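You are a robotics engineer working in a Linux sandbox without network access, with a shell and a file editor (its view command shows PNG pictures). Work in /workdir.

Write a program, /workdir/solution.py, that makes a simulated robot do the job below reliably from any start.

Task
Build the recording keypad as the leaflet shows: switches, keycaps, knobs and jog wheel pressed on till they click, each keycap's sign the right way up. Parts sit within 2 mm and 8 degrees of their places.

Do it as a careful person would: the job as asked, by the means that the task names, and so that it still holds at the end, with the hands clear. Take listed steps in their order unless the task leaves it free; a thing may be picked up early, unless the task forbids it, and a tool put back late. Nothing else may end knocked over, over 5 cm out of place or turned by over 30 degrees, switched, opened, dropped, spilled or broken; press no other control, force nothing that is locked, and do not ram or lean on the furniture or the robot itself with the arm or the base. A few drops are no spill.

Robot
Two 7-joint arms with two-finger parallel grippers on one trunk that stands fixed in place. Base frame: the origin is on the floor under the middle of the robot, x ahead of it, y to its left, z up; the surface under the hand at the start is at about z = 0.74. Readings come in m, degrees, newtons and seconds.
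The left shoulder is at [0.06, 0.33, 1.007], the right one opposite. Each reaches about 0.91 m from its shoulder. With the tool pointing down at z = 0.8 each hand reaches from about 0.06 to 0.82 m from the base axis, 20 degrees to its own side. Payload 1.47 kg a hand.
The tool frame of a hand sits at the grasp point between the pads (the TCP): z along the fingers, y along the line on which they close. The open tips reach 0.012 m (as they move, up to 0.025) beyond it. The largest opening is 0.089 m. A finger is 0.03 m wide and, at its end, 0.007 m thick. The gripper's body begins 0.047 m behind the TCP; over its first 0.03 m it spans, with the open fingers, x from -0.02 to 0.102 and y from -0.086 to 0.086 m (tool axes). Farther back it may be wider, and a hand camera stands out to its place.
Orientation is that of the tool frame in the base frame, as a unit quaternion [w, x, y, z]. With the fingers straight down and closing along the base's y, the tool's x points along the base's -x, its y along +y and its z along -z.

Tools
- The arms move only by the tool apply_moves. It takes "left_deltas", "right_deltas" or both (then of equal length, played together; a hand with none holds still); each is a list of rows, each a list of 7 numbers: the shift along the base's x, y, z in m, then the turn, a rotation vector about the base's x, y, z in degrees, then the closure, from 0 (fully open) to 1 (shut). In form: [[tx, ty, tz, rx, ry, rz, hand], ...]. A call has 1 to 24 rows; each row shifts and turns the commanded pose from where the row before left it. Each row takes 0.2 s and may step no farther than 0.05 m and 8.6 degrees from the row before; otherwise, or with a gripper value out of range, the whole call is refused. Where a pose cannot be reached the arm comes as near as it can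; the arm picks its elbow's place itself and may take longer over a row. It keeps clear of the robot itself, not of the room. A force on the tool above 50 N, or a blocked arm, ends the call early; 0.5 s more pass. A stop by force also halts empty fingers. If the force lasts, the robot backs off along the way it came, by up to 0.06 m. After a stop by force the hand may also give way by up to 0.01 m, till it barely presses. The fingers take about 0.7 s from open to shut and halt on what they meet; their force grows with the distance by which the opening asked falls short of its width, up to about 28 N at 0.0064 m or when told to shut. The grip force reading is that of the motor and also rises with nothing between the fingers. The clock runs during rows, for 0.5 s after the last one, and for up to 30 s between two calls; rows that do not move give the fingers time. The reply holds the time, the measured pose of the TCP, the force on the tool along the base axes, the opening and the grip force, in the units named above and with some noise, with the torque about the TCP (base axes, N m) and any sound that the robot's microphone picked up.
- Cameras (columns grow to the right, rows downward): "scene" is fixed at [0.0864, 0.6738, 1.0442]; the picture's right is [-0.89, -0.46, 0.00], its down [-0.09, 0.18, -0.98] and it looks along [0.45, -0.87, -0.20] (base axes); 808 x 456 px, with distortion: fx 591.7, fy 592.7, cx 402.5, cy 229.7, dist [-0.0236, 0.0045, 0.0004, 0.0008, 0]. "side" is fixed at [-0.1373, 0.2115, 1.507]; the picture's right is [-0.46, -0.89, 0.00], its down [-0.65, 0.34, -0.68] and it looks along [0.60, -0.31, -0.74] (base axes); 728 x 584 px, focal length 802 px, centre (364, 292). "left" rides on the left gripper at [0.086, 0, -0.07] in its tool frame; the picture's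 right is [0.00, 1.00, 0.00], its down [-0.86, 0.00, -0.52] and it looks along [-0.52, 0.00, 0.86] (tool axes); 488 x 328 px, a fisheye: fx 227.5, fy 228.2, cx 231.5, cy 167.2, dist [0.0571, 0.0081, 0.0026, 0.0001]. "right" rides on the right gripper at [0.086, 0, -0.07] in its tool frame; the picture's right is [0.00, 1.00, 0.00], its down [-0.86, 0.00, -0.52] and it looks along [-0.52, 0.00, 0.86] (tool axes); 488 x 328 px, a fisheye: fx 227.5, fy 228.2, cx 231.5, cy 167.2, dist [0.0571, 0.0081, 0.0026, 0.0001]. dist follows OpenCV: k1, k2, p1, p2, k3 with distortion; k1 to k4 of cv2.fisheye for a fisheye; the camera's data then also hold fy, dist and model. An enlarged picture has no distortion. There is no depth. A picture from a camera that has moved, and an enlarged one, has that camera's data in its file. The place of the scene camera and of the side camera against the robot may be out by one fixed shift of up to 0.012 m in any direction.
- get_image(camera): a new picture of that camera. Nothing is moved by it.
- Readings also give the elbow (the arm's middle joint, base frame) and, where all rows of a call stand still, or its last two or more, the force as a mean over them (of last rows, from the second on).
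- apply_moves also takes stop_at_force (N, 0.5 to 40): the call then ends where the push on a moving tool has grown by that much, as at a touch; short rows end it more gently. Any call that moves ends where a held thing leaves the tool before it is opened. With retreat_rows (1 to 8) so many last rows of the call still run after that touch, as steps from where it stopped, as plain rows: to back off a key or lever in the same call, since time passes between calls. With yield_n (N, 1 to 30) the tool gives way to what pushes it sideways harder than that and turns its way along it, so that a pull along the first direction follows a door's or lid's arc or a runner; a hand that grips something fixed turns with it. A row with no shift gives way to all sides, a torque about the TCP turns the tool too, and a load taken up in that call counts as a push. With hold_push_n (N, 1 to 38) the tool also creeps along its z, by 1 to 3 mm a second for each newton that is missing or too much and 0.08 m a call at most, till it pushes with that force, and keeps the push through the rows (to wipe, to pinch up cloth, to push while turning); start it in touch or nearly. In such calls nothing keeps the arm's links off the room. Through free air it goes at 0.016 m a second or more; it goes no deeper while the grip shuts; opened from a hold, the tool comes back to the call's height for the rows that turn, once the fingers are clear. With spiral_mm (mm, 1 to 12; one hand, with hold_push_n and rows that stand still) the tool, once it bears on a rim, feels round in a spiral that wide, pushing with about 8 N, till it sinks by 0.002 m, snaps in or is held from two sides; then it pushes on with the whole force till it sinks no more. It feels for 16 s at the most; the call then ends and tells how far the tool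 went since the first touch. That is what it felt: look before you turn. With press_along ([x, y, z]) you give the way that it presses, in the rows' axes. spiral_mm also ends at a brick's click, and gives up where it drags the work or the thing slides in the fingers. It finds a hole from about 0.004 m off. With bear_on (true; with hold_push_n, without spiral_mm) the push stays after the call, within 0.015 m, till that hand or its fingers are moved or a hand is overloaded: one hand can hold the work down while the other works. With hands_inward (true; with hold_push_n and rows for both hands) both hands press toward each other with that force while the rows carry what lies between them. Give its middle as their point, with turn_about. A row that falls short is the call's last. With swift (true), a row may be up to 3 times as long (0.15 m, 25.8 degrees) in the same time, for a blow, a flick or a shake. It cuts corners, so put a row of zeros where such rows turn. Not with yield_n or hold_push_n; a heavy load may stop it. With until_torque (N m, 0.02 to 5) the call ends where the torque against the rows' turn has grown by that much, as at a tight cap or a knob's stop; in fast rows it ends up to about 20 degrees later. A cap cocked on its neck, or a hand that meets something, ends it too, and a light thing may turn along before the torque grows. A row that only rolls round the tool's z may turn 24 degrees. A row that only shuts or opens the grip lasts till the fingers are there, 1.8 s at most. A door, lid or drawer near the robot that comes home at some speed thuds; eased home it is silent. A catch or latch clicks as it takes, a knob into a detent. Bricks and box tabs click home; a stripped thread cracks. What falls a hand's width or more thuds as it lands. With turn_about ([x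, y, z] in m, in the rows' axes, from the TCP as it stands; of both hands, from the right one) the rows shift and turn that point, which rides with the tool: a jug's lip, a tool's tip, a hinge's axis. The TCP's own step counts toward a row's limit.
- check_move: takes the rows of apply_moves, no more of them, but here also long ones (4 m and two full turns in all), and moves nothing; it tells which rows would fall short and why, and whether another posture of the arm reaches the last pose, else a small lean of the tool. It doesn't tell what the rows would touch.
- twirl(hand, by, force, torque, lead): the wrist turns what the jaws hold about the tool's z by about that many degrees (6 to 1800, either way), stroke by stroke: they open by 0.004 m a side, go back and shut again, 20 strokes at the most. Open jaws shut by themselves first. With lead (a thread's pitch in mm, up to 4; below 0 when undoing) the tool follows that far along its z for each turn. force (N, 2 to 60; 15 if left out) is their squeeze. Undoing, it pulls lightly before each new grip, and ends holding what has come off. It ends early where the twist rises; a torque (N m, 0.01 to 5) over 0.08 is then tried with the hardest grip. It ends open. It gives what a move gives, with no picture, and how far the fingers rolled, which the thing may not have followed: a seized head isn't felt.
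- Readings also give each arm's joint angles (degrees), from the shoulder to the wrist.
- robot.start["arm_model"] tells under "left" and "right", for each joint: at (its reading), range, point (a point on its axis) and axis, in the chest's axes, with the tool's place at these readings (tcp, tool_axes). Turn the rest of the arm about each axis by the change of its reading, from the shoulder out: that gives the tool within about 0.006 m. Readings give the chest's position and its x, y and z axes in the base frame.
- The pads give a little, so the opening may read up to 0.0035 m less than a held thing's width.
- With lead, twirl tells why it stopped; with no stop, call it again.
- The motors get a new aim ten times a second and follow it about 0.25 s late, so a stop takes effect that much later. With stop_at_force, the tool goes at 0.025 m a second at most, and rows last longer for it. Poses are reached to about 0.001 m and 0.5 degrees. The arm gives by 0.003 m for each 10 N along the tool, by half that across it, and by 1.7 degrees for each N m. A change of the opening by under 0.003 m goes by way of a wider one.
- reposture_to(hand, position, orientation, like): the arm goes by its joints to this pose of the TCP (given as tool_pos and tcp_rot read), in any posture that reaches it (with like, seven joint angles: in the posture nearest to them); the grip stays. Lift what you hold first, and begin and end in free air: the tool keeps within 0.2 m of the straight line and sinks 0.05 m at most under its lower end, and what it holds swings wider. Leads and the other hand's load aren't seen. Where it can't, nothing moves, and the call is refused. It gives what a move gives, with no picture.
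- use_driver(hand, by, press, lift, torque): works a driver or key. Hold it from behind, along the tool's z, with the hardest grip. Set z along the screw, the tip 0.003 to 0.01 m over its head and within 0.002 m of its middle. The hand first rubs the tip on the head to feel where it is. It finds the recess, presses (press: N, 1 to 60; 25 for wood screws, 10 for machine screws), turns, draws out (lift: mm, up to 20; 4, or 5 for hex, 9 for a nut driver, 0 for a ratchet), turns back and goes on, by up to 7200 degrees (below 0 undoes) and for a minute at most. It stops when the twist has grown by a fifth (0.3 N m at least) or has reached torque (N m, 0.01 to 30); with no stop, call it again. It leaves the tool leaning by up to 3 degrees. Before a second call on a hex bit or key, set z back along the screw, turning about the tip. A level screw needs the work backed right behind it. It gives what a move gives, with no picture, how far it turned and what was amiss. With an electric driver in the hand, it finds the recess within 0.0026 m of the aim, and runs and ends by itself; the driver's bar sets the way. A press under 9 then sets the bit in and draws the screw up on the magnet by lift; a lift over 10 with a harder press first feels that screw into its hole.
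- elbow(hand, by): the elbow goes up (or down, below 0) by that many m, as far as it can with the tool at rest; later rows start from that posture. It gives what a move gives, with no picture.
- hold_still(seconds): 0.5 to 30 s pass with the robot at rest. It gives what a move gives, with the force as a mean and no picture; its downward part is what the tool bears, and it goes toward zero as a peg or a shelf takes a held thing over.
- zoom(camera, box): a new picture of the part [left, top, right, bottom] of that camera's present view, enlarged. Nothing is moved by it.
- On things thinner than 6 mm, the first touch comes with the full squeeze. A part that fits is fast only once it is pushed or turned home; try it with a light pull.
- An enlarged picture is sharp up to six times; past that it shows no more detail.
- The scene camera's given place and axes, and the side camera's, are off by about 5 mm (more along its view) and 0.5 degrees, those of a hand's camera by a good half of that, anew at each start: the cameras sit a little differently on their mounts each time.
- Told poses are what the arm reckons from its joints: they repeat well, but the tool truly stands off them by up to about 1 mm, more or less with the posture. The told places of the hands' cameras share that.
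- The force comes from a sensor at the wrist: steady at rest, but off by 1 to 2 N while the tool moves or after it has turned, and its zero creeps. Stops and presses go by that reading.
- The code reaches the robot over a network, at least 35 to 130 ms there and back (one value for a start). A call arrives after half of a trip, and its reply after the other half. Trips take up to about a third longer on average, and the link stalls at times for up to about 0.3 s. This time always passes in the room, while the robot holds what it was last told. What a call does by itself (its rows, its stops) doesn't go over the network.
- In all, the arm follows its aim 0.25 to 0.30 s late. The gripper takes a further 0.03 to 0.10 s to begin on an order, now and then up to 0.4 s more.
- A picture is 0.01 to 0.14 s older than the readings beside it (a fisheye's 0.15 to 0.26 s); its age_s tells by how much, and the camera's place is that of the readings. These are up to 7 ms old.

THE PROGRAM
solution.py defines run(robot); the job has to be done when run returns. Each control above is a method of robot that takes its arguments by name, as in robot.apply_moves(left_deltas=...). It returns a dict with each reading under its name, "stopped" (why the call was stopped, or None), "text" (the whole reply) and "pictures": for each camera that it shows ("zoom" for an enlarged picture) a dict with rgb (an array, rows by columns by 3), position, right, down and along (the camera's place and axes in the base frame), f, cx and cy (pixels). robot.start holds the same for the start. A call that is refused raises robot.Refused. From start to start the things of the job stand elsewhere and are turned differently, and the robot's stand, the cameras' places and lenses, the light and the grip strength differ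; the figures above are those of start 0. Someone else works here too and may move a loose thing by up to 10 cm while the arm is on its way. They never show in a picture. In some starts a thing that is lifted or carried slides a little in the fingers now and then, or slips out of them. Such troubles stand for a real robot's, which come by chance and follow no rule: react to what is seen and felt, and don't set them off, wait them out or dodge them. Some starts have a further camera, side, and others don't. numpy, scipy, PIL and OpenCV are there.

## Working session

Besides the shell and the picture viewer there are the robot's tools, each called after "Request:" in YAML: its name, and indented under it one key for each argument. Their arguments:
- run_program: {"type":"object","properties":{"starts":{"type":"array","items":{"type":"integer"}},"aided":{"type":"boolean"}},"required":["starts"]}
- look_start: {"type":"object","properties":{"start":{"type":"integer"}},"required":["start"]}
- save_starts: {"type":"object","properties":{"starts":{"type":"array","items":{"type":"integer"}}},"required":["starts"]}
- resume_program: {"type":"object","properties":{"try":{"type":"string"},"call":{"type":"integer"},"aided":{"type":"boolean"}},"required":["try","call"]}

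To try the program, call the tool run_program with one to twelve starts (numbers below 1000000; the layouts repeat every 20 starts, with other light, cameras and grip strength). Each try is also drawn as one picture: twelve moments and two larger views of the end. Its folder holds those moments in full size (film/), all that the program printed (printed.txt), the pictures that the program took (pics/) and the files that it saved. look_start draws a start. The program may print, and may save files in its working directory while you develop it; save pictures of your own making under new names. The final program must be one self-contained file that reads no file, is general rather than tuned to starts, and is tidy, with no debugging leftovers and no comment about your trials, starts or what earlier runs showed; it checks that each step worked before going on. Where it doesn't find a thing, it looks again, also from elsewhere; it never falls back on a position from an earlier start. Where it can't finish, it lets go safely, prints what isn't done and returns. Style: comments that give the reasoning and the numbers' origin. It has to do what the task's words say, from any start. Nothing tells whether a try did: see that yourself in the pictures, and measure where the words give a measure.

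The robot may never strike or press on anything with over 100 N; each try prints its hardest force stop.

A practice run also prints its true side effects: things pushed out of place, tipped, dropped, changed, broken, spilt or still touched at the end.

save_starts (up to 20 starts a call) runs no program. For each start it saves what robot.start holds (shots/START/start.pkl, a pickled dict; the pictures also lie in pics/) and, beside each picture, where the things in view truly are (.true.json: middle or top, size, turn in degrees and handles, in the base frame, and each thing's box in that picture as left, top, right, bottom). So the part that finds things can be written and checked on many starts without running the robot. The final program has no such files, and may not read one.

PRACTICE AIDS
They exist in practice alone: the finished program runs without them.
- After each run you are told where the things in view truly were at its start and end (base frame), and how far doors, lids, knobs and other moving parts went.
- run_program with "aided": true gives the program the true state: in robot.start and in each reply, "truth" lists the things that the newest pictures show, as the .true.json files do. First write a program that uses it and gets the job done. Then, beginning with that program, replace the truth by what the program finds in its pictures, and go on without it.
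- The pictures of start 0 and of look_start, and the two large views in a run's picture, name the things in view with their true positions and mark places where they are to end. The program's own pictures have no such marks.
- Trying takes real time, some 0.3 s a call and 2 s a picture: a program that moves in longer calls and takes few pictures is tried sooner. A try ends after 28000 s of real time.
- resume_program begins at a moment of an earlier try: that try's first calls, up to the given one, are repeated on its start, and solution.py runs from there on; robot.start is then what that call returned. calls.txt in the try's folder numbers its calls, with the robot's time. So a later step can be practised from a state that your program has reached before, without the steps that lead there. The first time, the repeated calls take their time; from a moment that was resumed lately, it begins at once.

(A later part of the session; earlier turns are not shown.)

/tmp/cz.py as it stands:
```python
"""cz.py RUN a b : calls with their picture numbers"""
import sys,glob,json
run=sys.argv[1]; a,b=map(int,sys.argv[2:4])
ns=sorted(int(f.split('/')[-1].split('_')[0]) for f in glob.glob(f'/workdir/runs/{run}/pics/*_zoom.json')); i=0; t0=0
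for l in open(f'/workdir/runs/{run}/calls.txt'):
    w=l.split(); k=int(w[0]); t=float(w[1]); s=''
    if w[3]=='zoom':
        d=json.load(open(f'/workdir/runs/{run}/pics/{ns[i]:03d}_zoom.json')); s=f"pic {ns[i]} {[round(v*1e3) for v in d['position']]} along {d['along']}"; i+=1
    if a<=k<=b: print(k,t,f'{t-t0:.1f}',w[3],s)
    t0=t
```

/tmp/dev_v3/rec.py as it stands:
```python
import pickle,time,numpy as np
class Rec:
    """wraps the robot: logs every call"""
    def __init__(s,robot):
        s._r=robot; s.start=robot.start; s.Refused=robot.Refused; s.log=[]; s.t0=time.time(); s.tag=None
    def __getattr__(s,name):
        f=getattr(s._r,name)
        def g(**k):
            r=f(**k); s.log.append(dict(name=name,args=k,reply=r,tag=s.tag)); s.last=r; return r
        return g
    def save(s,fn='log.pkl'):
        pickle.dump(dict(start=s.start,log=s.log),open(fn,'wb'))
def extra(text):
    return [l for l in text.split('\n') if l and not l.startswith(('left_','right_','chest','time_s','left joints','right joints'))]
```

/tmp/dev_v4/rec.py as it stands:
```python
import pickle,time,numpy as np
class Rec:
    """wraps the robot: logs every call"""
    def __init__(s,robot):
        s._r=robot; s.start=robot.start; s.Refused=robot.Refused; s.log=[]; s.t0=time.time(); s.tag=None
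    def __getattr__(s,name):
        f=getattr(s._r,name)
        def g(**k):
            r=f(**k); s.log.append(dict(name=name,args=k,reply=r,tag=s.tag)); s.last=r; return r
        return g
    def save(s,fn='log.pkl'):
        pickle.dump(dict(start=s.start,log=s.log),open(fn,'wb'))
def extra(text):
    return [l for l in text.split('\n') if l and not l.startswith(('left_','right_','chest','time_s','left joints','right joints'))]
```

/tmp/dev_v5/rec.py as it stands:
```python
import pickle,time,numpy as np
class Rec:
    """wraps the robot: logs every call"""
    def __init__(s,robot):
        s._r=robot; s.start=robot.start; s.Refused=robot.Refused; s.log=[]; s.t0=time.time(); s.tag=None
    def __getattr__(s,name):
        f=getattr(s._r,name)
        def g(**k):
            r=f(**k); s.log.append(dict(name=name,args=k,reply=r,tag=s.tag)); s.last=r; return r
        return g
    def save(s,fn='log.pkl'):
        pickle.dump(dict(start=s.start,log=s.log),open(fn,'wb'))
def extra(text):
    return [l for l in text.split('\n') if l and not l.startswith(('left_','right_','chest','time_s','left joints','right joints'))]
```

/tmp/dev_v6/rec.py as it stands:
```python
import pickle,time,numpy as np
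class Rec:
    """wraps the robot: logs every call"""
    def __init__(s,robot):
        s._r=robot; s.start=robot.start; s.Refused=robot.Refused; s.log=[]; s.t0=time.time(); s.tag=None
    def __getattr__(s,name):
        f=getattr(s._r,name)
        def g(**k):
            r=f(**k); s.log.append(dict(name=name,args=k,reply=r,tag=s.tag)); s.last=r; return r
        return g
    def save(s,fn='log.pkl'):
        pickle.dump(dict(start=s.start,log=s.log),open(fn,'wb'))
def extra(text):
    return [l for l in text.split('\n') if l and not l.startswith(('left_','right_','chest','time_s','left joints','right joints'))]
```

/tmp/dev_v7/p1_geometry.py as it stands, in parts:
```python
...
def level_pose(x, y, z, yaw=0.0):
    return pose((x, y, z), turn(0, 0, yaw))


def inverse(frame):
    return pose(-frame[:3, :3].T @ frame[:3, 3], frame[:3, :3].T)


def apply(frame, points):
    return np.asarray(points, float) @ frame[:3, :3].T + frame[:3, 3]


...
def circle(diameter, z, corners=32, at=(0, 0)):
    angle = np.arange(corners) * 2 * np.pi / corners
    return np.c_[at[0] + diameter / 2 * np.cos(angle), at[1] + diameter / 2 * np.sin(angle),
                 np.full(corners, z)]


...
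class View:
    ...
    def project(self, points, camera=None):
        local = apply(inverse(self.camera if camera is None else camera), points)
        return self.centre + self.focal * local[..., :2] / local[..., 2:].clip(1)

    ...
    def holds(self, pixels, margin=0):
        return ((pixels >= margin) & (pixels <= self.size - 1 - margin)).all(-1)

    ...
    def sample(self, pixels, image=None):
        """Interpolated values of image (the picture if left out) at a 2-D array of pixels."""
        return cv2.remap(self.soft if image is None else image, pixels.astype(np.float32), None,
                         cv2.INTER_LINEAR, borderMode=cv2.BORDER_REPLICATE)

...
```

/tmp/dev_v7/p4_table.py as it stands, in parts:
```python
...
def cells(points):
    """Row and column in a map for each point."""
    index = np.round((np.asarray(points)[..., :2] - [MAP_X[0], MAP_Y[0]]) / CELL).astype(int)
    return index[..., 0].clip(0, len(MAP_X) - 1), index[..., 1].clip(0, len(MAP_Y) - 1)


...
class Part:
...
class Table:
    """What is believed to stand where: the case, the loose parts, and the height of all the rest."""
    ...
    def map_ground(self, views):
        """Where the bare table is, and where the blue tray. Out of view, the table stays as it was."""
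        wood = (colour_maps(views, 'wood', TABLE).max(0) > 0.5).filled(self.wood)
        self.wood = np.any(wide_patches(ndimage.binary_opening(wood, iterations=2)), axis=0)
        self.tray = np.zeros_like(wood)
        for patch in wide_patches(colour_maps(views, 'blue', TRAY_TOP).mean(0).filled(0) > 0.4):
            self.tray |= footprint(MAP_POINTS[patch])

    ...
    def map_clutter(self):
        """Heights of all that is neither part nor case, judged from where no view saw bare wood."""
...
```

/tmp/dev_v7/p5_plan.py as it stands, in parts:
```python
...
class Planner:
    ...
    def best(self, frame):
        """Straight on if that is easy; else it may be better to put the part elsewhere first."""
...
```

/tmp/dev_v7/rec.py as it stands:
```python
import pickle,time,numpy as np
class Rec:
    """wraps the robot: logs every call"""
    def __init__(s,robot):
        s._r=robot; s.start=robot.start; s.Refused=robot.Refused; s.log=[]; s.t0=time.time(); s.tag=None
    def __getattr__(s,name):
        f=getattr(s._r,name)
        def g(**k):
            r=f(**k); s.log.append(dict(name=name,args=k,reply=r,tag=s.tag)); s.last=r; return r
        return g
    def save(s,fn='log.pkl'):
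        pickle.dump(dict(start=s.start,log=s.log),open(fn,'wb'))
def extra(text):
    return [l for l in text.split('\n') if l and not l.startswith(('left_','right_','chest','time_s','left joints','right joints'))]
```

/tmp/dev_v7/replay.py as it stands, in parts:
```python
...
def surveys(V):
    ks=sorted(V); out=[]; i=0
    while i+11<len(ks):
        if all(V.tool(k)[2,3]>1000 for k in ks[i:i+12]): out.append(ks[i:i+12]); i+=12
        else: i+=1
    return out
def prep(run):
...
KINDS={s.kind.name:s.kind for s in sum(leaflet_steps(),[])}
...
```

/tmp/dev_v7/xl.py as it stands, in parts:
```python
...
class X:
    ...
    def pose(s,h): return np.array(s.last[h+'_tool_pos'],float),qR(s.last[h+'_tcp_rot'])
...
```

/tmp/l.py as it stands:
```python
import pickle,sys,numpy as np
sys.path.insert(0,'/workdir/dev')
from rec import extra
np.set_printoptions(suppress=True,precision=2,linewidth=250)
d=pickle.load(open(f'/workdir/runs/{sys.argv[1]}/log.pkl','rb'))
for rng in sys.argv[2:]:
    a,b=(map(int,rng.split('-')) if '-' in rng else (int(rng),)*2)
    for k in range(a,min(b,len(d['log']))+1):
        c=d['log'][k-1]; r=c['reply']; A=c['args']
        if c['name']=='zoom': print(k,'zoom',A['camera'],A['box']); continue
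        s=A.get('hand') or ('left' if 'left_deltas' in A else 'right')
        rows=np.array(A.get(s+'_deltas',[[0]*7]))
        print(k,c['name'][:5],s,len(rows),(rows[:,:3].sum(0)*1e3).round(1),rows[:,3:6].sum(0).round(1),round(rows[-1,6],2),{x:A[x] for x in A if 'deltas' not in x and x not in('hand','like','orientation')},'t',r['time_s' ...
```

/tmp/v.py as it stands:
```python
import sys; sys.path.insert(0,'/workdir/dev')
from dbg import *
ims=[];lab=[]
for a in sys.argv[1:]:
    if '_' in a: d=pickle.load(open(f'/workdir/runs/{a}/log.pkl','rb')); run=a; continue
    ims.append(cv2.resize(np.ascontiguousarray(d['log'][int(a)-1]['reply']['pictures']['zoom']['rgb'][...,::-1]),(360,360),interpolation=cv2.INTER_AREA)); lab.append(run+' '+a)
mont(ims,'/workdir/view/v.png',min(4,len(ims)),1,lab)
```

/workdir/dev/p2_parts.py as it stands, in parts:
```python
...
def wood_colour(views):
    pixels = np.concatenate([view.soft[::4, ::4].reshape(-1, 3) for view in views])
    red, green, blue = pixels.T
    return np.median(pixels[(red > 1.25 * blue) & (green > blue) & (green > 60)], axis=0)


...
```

View /workdir/view/a.png

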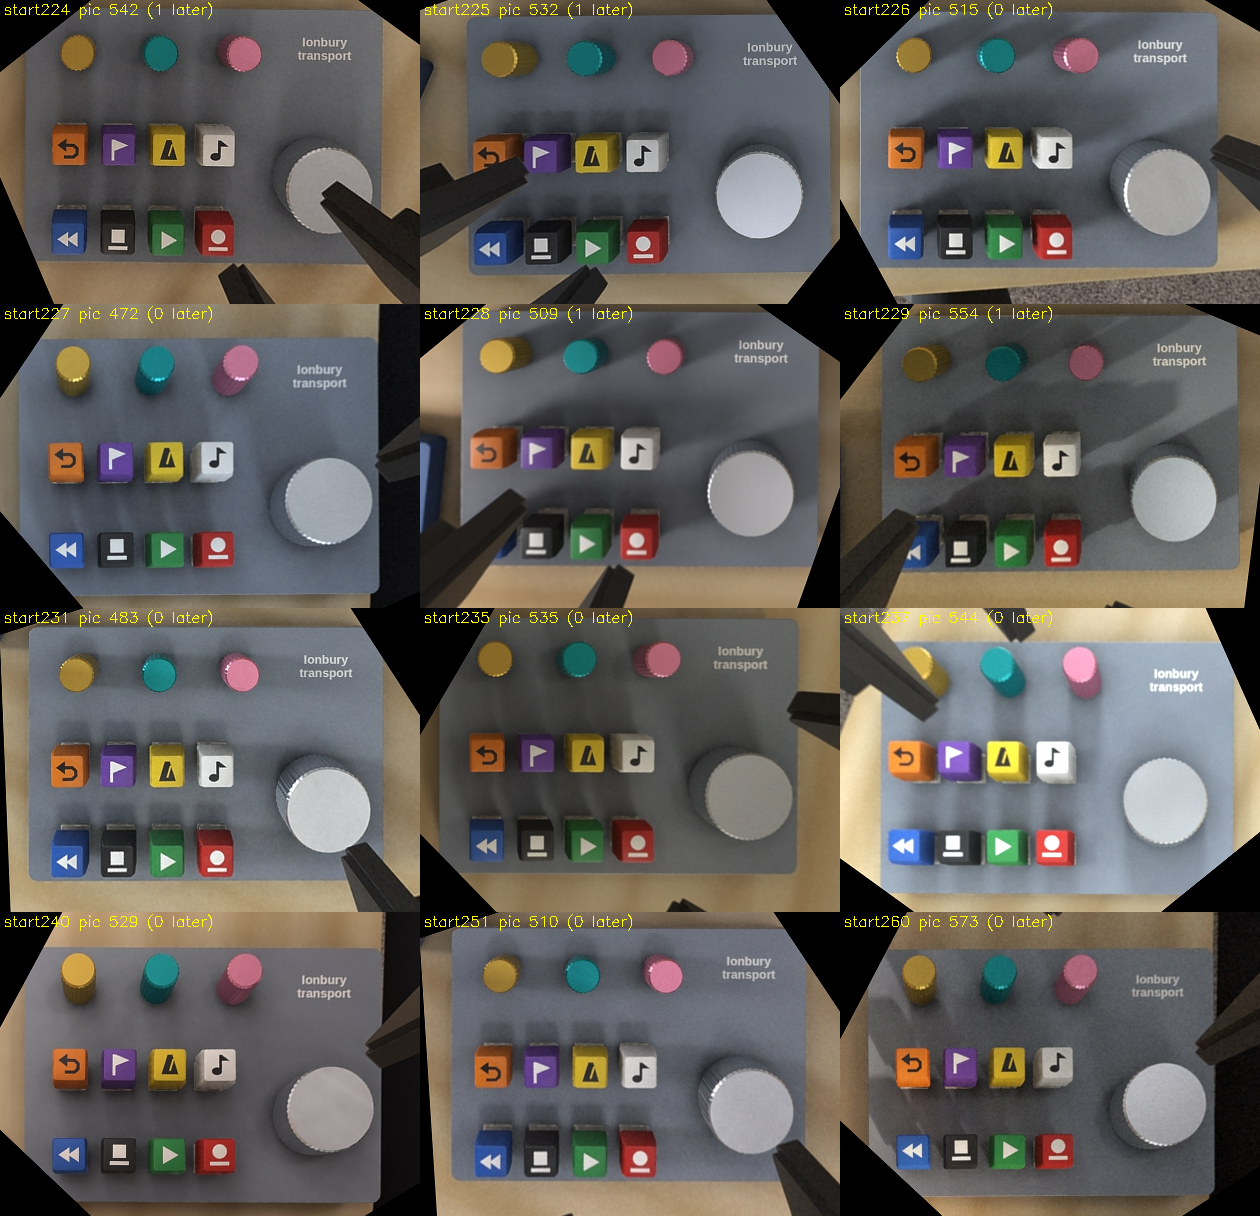

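```bash
cd /workdir; timeout 100 python3 /tmp/v.py 022_start237 451 453 481 107 022_start260 369 371 431 464; grep " survey" runs/022_start237/notes.txt | grep -o "^[0-9]*\|jog wh[^ ]*" | tr '\n' ' '; echo; sed -n '/^36[5-9] /p;/^3[7-9][0-9] /p;/^4[2-9][0-9] /p' runs/022_start260/notes.txt | grep -v "home\| case " | cut -c1-170
```

```text
43 jog wh:0.60@663,-198 124 jog wh:0.58@716,-94/T88 477 jog wh:0.60@663,-198 
369 t530 examine 0.01 0.01 0 1
369 t530 inspect gold knob 0.01 (([791.9, 155.5, 748.5]), 0, 0) 
371 t541 examine 0.0 0.0 89 69
371 t541 inspect gold knob 0.0 (([770.6, 139. , 749. ]), -8, 89) 
371 t541 TROUBLE the gold knob is not where it was seen
394 t570 survey [326.05 -32.84 762.  ] -178.6 jog wh:0.74@679,-305 teal k:0.61@504,140 gold k:0.60@517,66 pink k:0.56@549,233
396 t584 inspect gold knob 0.82 (([517.3,  65.7, 748.5]), 0, 0) 
396 t584 plan left 0.2 seat [517.  66. 770.] tw -60 lean 0 [395. -78. 762.] -68 [ 0.   0.  21.5]
399 t589 grip 17.6 [ 0.   0.3 -0.4] [  0  32  32 114 -26  40 -42]
424 t620 press True [ 0.2 -0.1] [0.4 0.4 0.2] [-2.   3.1  8. ] False
429 t624 note stay 110
431 t628 inspect pink knob 0.72 (([549.2, 233.2, 748.5]), 0, 0) 
431 t628 plan left 17.8 move [549. 222. 770.] tw -78 lean 0 [ 378. -268.  740.] -117 [-11.    0.   21.5]
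431 t628 note stay 170
435 t640 grip 17.6 [ 0.3 -0.1 -1.4] [-16  28  29 121 -22  37 -62]
436 t643 TROUBLE the part has slipped out of the fingers
460 t667 survey [324.96 -33.07 762.  ] -179.0 jog wh:0.73@679,-305 pink k:0.40@568,204/T180
462 t687 inspect pink knob 0.67 (([567.9, 203.5, 748.5]), 180, 180) 
462 t687 plan left 1.1 move [568. 187. 770.] tw -74 lean -34 [579.   8. 749.] -69 [-1.5  0.  27. ]
465 t693 grip 17.6 [-0.9  0.3 -0.7] [ 16  40  14  98 -42  69 -37]
467 t698 hold 0.86 [-0.3 -0.  -0. ] [-0.   0.1  0. ] gap 17.6
470 t703 down [0.1 0.1 0.2] 56 [-0.2  0.2  0.6] True
477 t717 inspect pink knob 0.65 (([578.1,   1.9, 748.9]), -102, 90) 
477 t717 plan right 1.8 move [575. -17. 768.] tw 48 lean 56 [ 572. -145.  740.] 58 [-4.5  0.  26.5]
480 t724 grip 17.2 [-0.1  0.3 -0.2] [-39  73  62 119 -17   5 -73]
482 t728 hold 0.75 [-2.3  0.   1.8] [ 0. -7. -0.] gap 17.2
485 t732 down [-0.3 -0.3 -0.1] -27 [0.3 0.1 0.4] True
489 t737 inspect pink knob 0.75 (([ 572.6, -144.6,  748.5]), 0, 0) 
489 t737 plan right 0.3 seat [ 573. -145.  770.] tw 70 lean 0 [310. -80. 762.] 76 [ 0.   0.  21.5]
492 t743 grip 18.0 [ 0.5  0.4 -0.1] [ -9  35  31 109 -26  43 -53]
494 t746 hold 0.83 [-0.6 -0.   0. ] [-0.  -0.2 -0. ] gap 18.0Traceback (most recent call last):
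  File "/tmp/v.py", line 6, in <module>
    ims.append(cv2.resize(np.ascontiguousarray(d['log'][int(a)-1]['reply']['pictures']['zoom']['rgb'][...,::-1]),(360,360),interpolation=cv2.INTER_AREA)); lab.append(run+' '+a)
                                               ~~~~~~~~~~~~~~~~~~~~~~~~~~~~~~~~~~~~~~~^^^^^^^^
KeyError: 'zoom'
```

View /workdir/view/v.png

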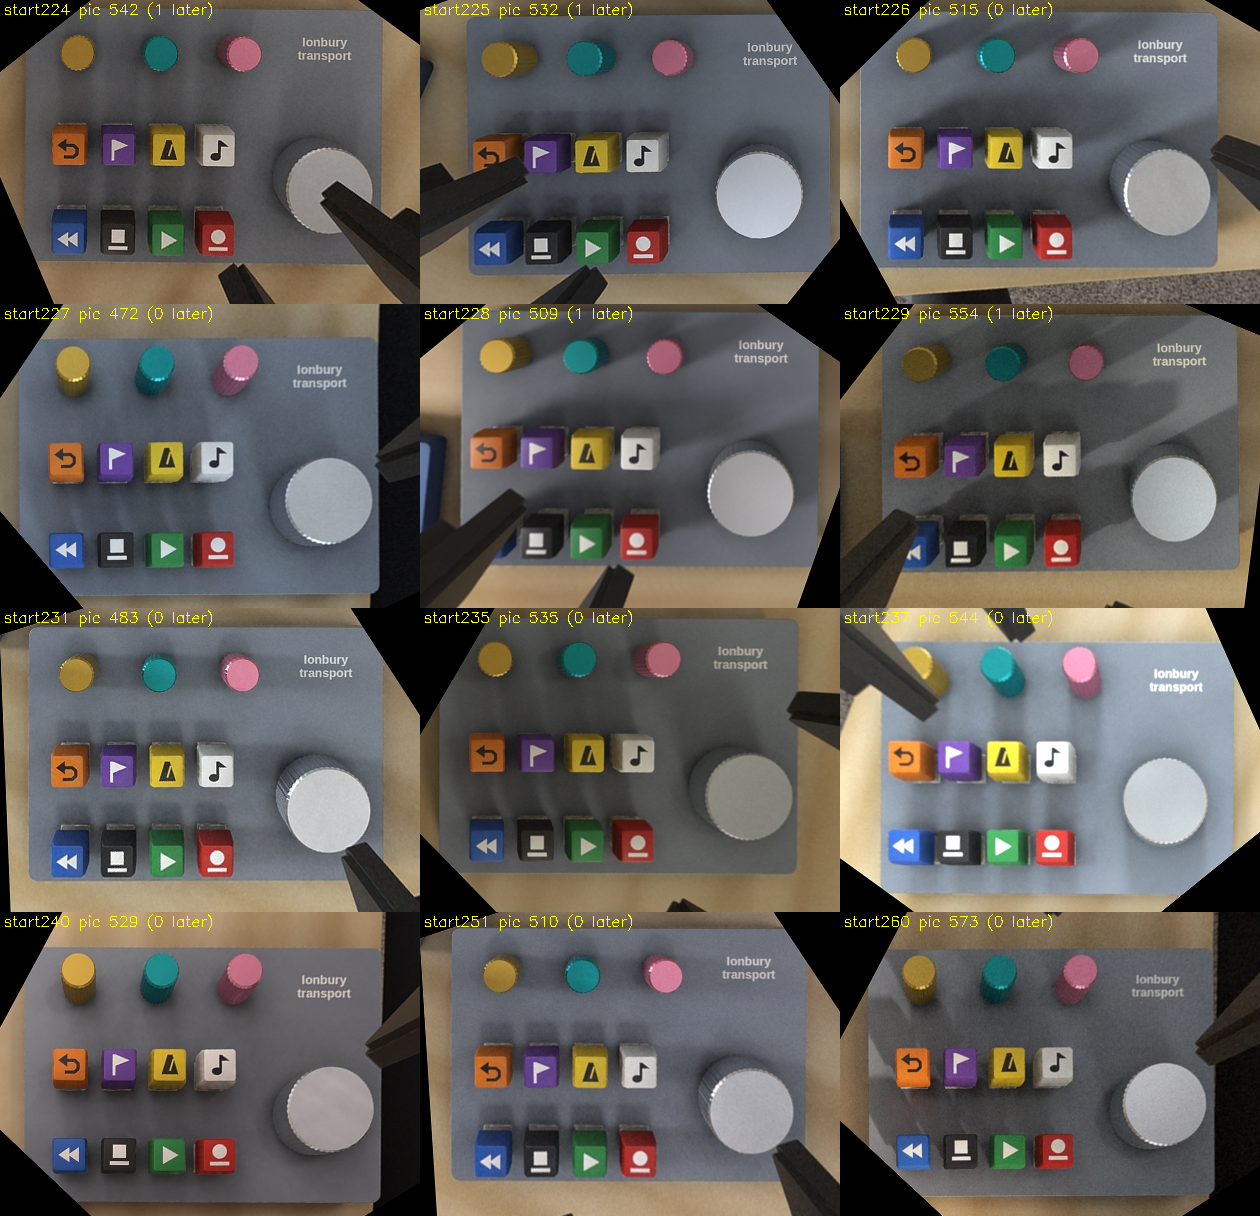

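```bash
cd /workdir; python3 /tmp/cz.py 022_start237 100 124 | grep zoom | cut -c1-60 | head -6; timeout 100 python3 /tmp/v.py 022_start237 451 453 481 022_start260 369 371 431 462; grep -m1 " survey" runs/022_start260/notes.txt | cut -c1-700
```

```text
106 193.3 0.1 zoom pic 126 [440, -441, 1120] along [-0.0016,
107 193.3 0.0 zoom pic 127 [440, -441, 1120] along [-0.0013,
109 195.3 0.0 zoom pic 129 [439, -251, 1119] along [-0.0012,
110 195.4 0.1 zoom pic 130 [439, -251, 1119] along [-0.0012,
112 197.3 0.0 zoom pic 133 [439, -61, 1120] along [-0.0012, 
113 197.4 0.1 zoom pic 134 [440, -61, 1120] along [-0.0013, 
42 t72 survey [325.95 -32.53 762.  ] -178.5 purple:0.75@337,-148 jog wh:0.73@679,-305 red ke:0.71@464,-88 green :0.70@546,-303 orange:0.65@432,-323 teal k:0.63@504,140 white :0.61@525,-76 blue k:0.61@504,-182 gold k:0.60@787,136 switch:0.55@387,116 switch:0.54@436,145 yellow:0.53@495,-230 pink k:0.53@549,233 switch:0.46@436,175 switch:0.42@534,24 black :0.40@466,-394 switch:0.39@369,70 switch:0.34@260,136 switch:0.32@303,84 switch:0.32@544,171
```

View /workdir/view/v.png

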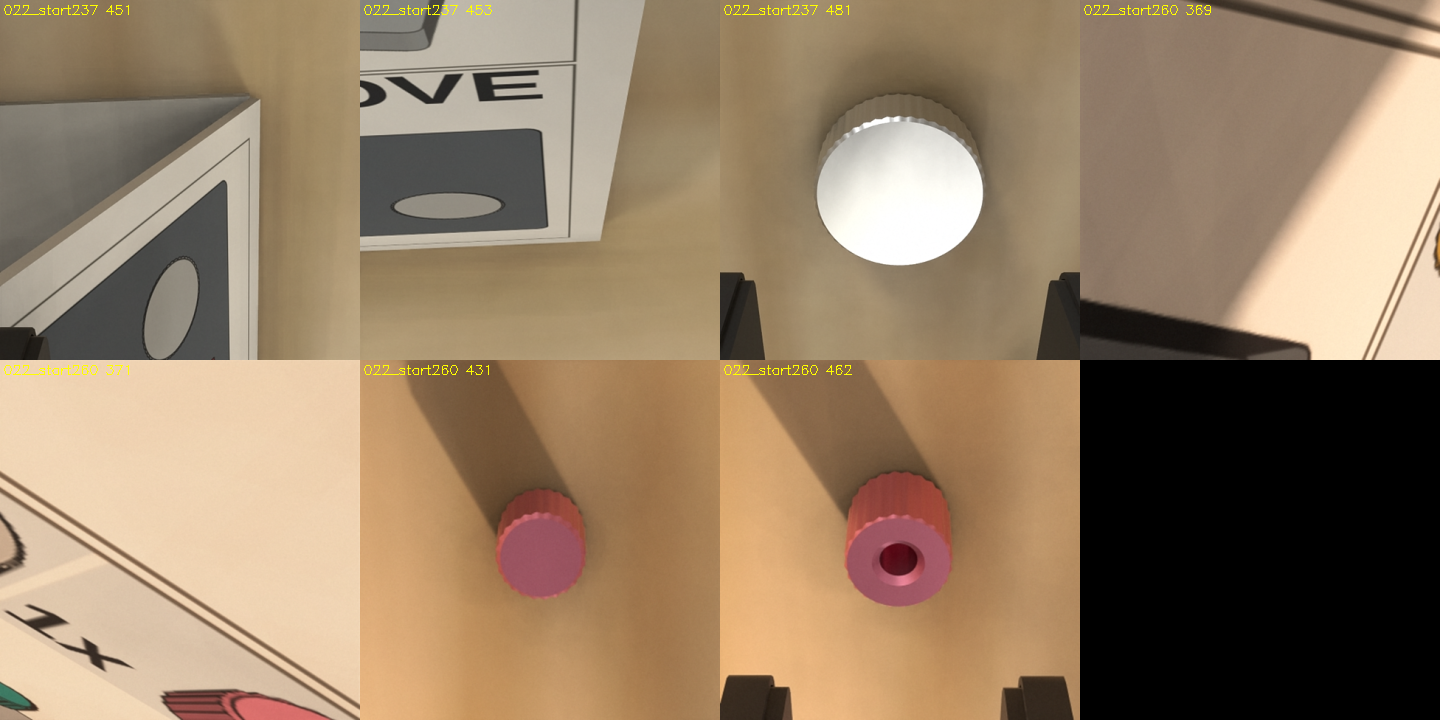

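```bash
cd /workdir; cat > /tmp/maps.py <<'EOF'
"""maps.py RUN:i ... : replays surveys up to i and draws the mosaic with wood outline, and the clutter"""
import sys; sys.path.insert(0,'/workdir/dev')
from replay import *
def mosaic(views,z=TABLE):
    out=np.zeros((*MAP_POINTS.shape[:2],3),np.uint8); best=np.full(out.shape[:2],1e9)
    for v in views:
        px=v.project(MAP_POINTS+z*UP); d=np.linalg.norm(MAP_POINTS[...,:2]-v.eye[:2],axis=2); ok=v.holds(px)&(d<best)&(apply(inverse(v.camera),MAP_POINTS+z*UP)[...,2]>10)
        out[ok]=v.sample(px)[ok]; best[ok]=d[ok]
    return out
def draw(T,views):
    m=mosaic(views)[...,::-1].copy(); m[T.wood&~ndimage.binary_erosion(T.wood)]=(0,255,0)
    c=cv2.applyColorMap((T.clutter.clip(0,255)).astype(np.uint8),cv2.COLORMAP_JET); c[T.clutter==0]=0
    for p in T.parts: cv2.circle(c,tuple(int(q) for q in cells(p.middle)[::-1]),3,(255,255,255),1)
    return np.hstack([m[::-1,::-1],c[::-1,::-1]])
if __name__=='__main__':
  rows=[]
  for a in sys.argv[1:]:
    run,i=a.split(':'); d,arms,V=prep(run); T=Table()
    for j,ks in enumerate(surveys(V)[:int(i)+1]):
        views=[V[k] for k in ks]
        for arm in arms.values(): arm.wood=wood_colour([v for v in views if v.arm is arm])
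        l=[l for l in open(f'/workdir/runs/{run}/notes.txt') if ' survey ' in l][j]; x,y,_=map(float,l.split('[')[1].split(']')[0].split()); T.case=level_pose(x,y,PLATE,float(l.split(']')[1].split()[0]))
        T.map_ground(views)
        T.parts=[Part([k for n,k in KINDS.items() if n.startswith(q.strip())][0],pose((float(px),float(py),TABLE)),float(s)) for q,s,px,py in re.findall(r'([a-z ]+):(\d\.\d+)@(-?\d+),(-?\d+)',l)]
        T.map_clutter()
    rows.append(draw(T,views))
  cv2.imwrite('/workdir/view/v.png',cv2.resize(np.vstack(rows),None,fx=1.4,fy=1.4))
EOF
timeout 300 python3 /tmp/maps.py 022_start260:0 022_start260:1 022_start237:1
```

```text
(no output)
```

View /workdir/view/v.png

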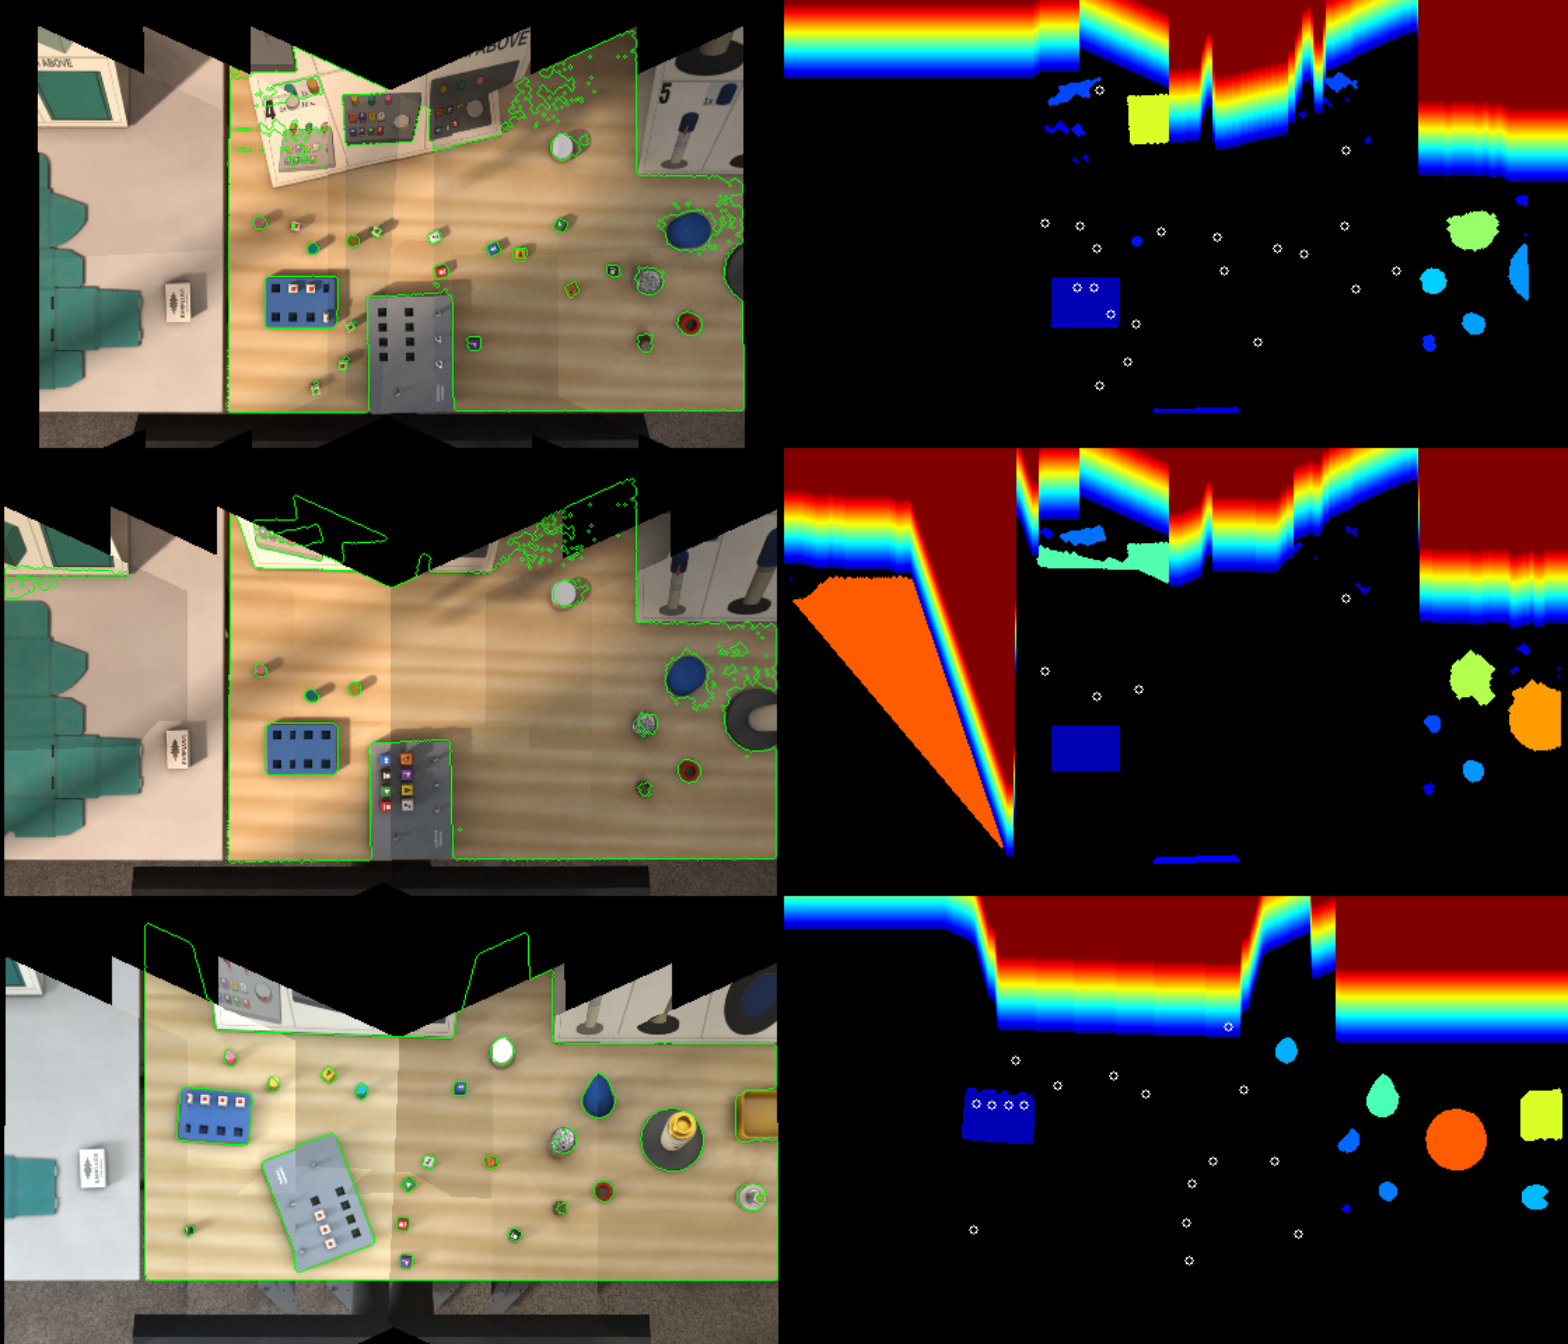

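```bash
cd /workdir; timeout 100 python3 /tmp/l.py 022_start260 366-374 | cut -c1-260; ls runs/022_start260/film; python3 - <<'EOF'
import cv2,glob,numpy as np
fs=sorted(glob.glob('/workdir/runs/022_start260/film/*.png')); g=sorted(glob.glob('/workdir/runs/022_start240/film/*.png'))
ims=[cv2.imread(f) for f in (fs[0],fs[-4],fs[-3],fs[-1],g[0],g[-1])]
for im,f in zip(ims,(fs[0],fs[-4],fs[-3],fs[-1],g[0],g[-1])): cv2.putText(im,f[14:],(3,14),0,0.5,(0,255,255),1)
cv2.imwrite('/workdir/view/v.png',np.vstack([np.hstack(ims[i:i+2]) for i in (0,2,4)]))
EOF
```

```text
366 repos right 1 [0. 0. 0.] [0 0 0] 0 {'position': [0.3, -0.52, 1.07]} t 523.2 pos [ 299.8 -519.9 1069.5] F [1.4, 3.6, -1.3] gap 24.9 J [ -38  -34    0  131    0   83 -108] []
367 apply left 24 [ 426.9 -368.2 -201.1] [ 0.2 -0.1  9.6] 0.72 {} t 528.7 pos [726.  151.9 868.9] F [-1.0, -0.2, 1.4] gap 24.9 J [  3  54  24  55 -21  74 -37] []
368 apply left 1 [0. 0. 0.] [0. 0. 0.] 0.72 {} t 529.5 pos [725.9 151.9 868.9] F [-1.1, -0.1, 1.6] gap 24.9 J [  3  54  24  55 -21  74 -37] []
369 zoom left [144, 62, 213, 130]
370 apply left 17 [  0.8   0.2 -38.9] [-0.4 -0.2 90.5] 0.72 {} t 540.9 pos [726.8 152.4 829. ] F [0.1, 0.0, -0.3] gap 25.3 J [10 54  8 59 -7 67 48] []
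371 zoom left [248, 69, 331, 153]
372 apply left 3 [0. 0. 0.] [0. 0. 0.] 0.72 {} t 549.7 pos [726.8 152.3 829.1] F [0.0, -0.2, -0.4] gap 25.3 J [10 54  8 59 -7 67 48] []
373 apply left 5 [  0.    0.  220.9] [0. 0. 0.] 0.72 {} t 551.3 pos [726.5 152.4 975.5] F [0.3, 0.1, -0.1] gap 25.3 J [13 60  7 24 -6 96 46] ['left hand out of reach, approached as far as the arm can: row 4 (row 4: the arm is stretched; short by 0.031 m']
374 repos left 1 [0. 0. 0.] [0 0 0] 0 {'position': [0.3, 0.52, 1.07]} t 555.2 pos [ 300.2  520.1 1070.2] F [0.4, -0.2, -0.6] gap 25.3 J [ -37  -34   -1  130   -1   83 -108] []
00_0s.png
01_24s.png
02_58s.png
03_120s.png
04_150s.png
05_191s.png
06_254s.png
07_313s.png
08_386s.png
09_489s.png
10_649s.png
11_797s.png
```

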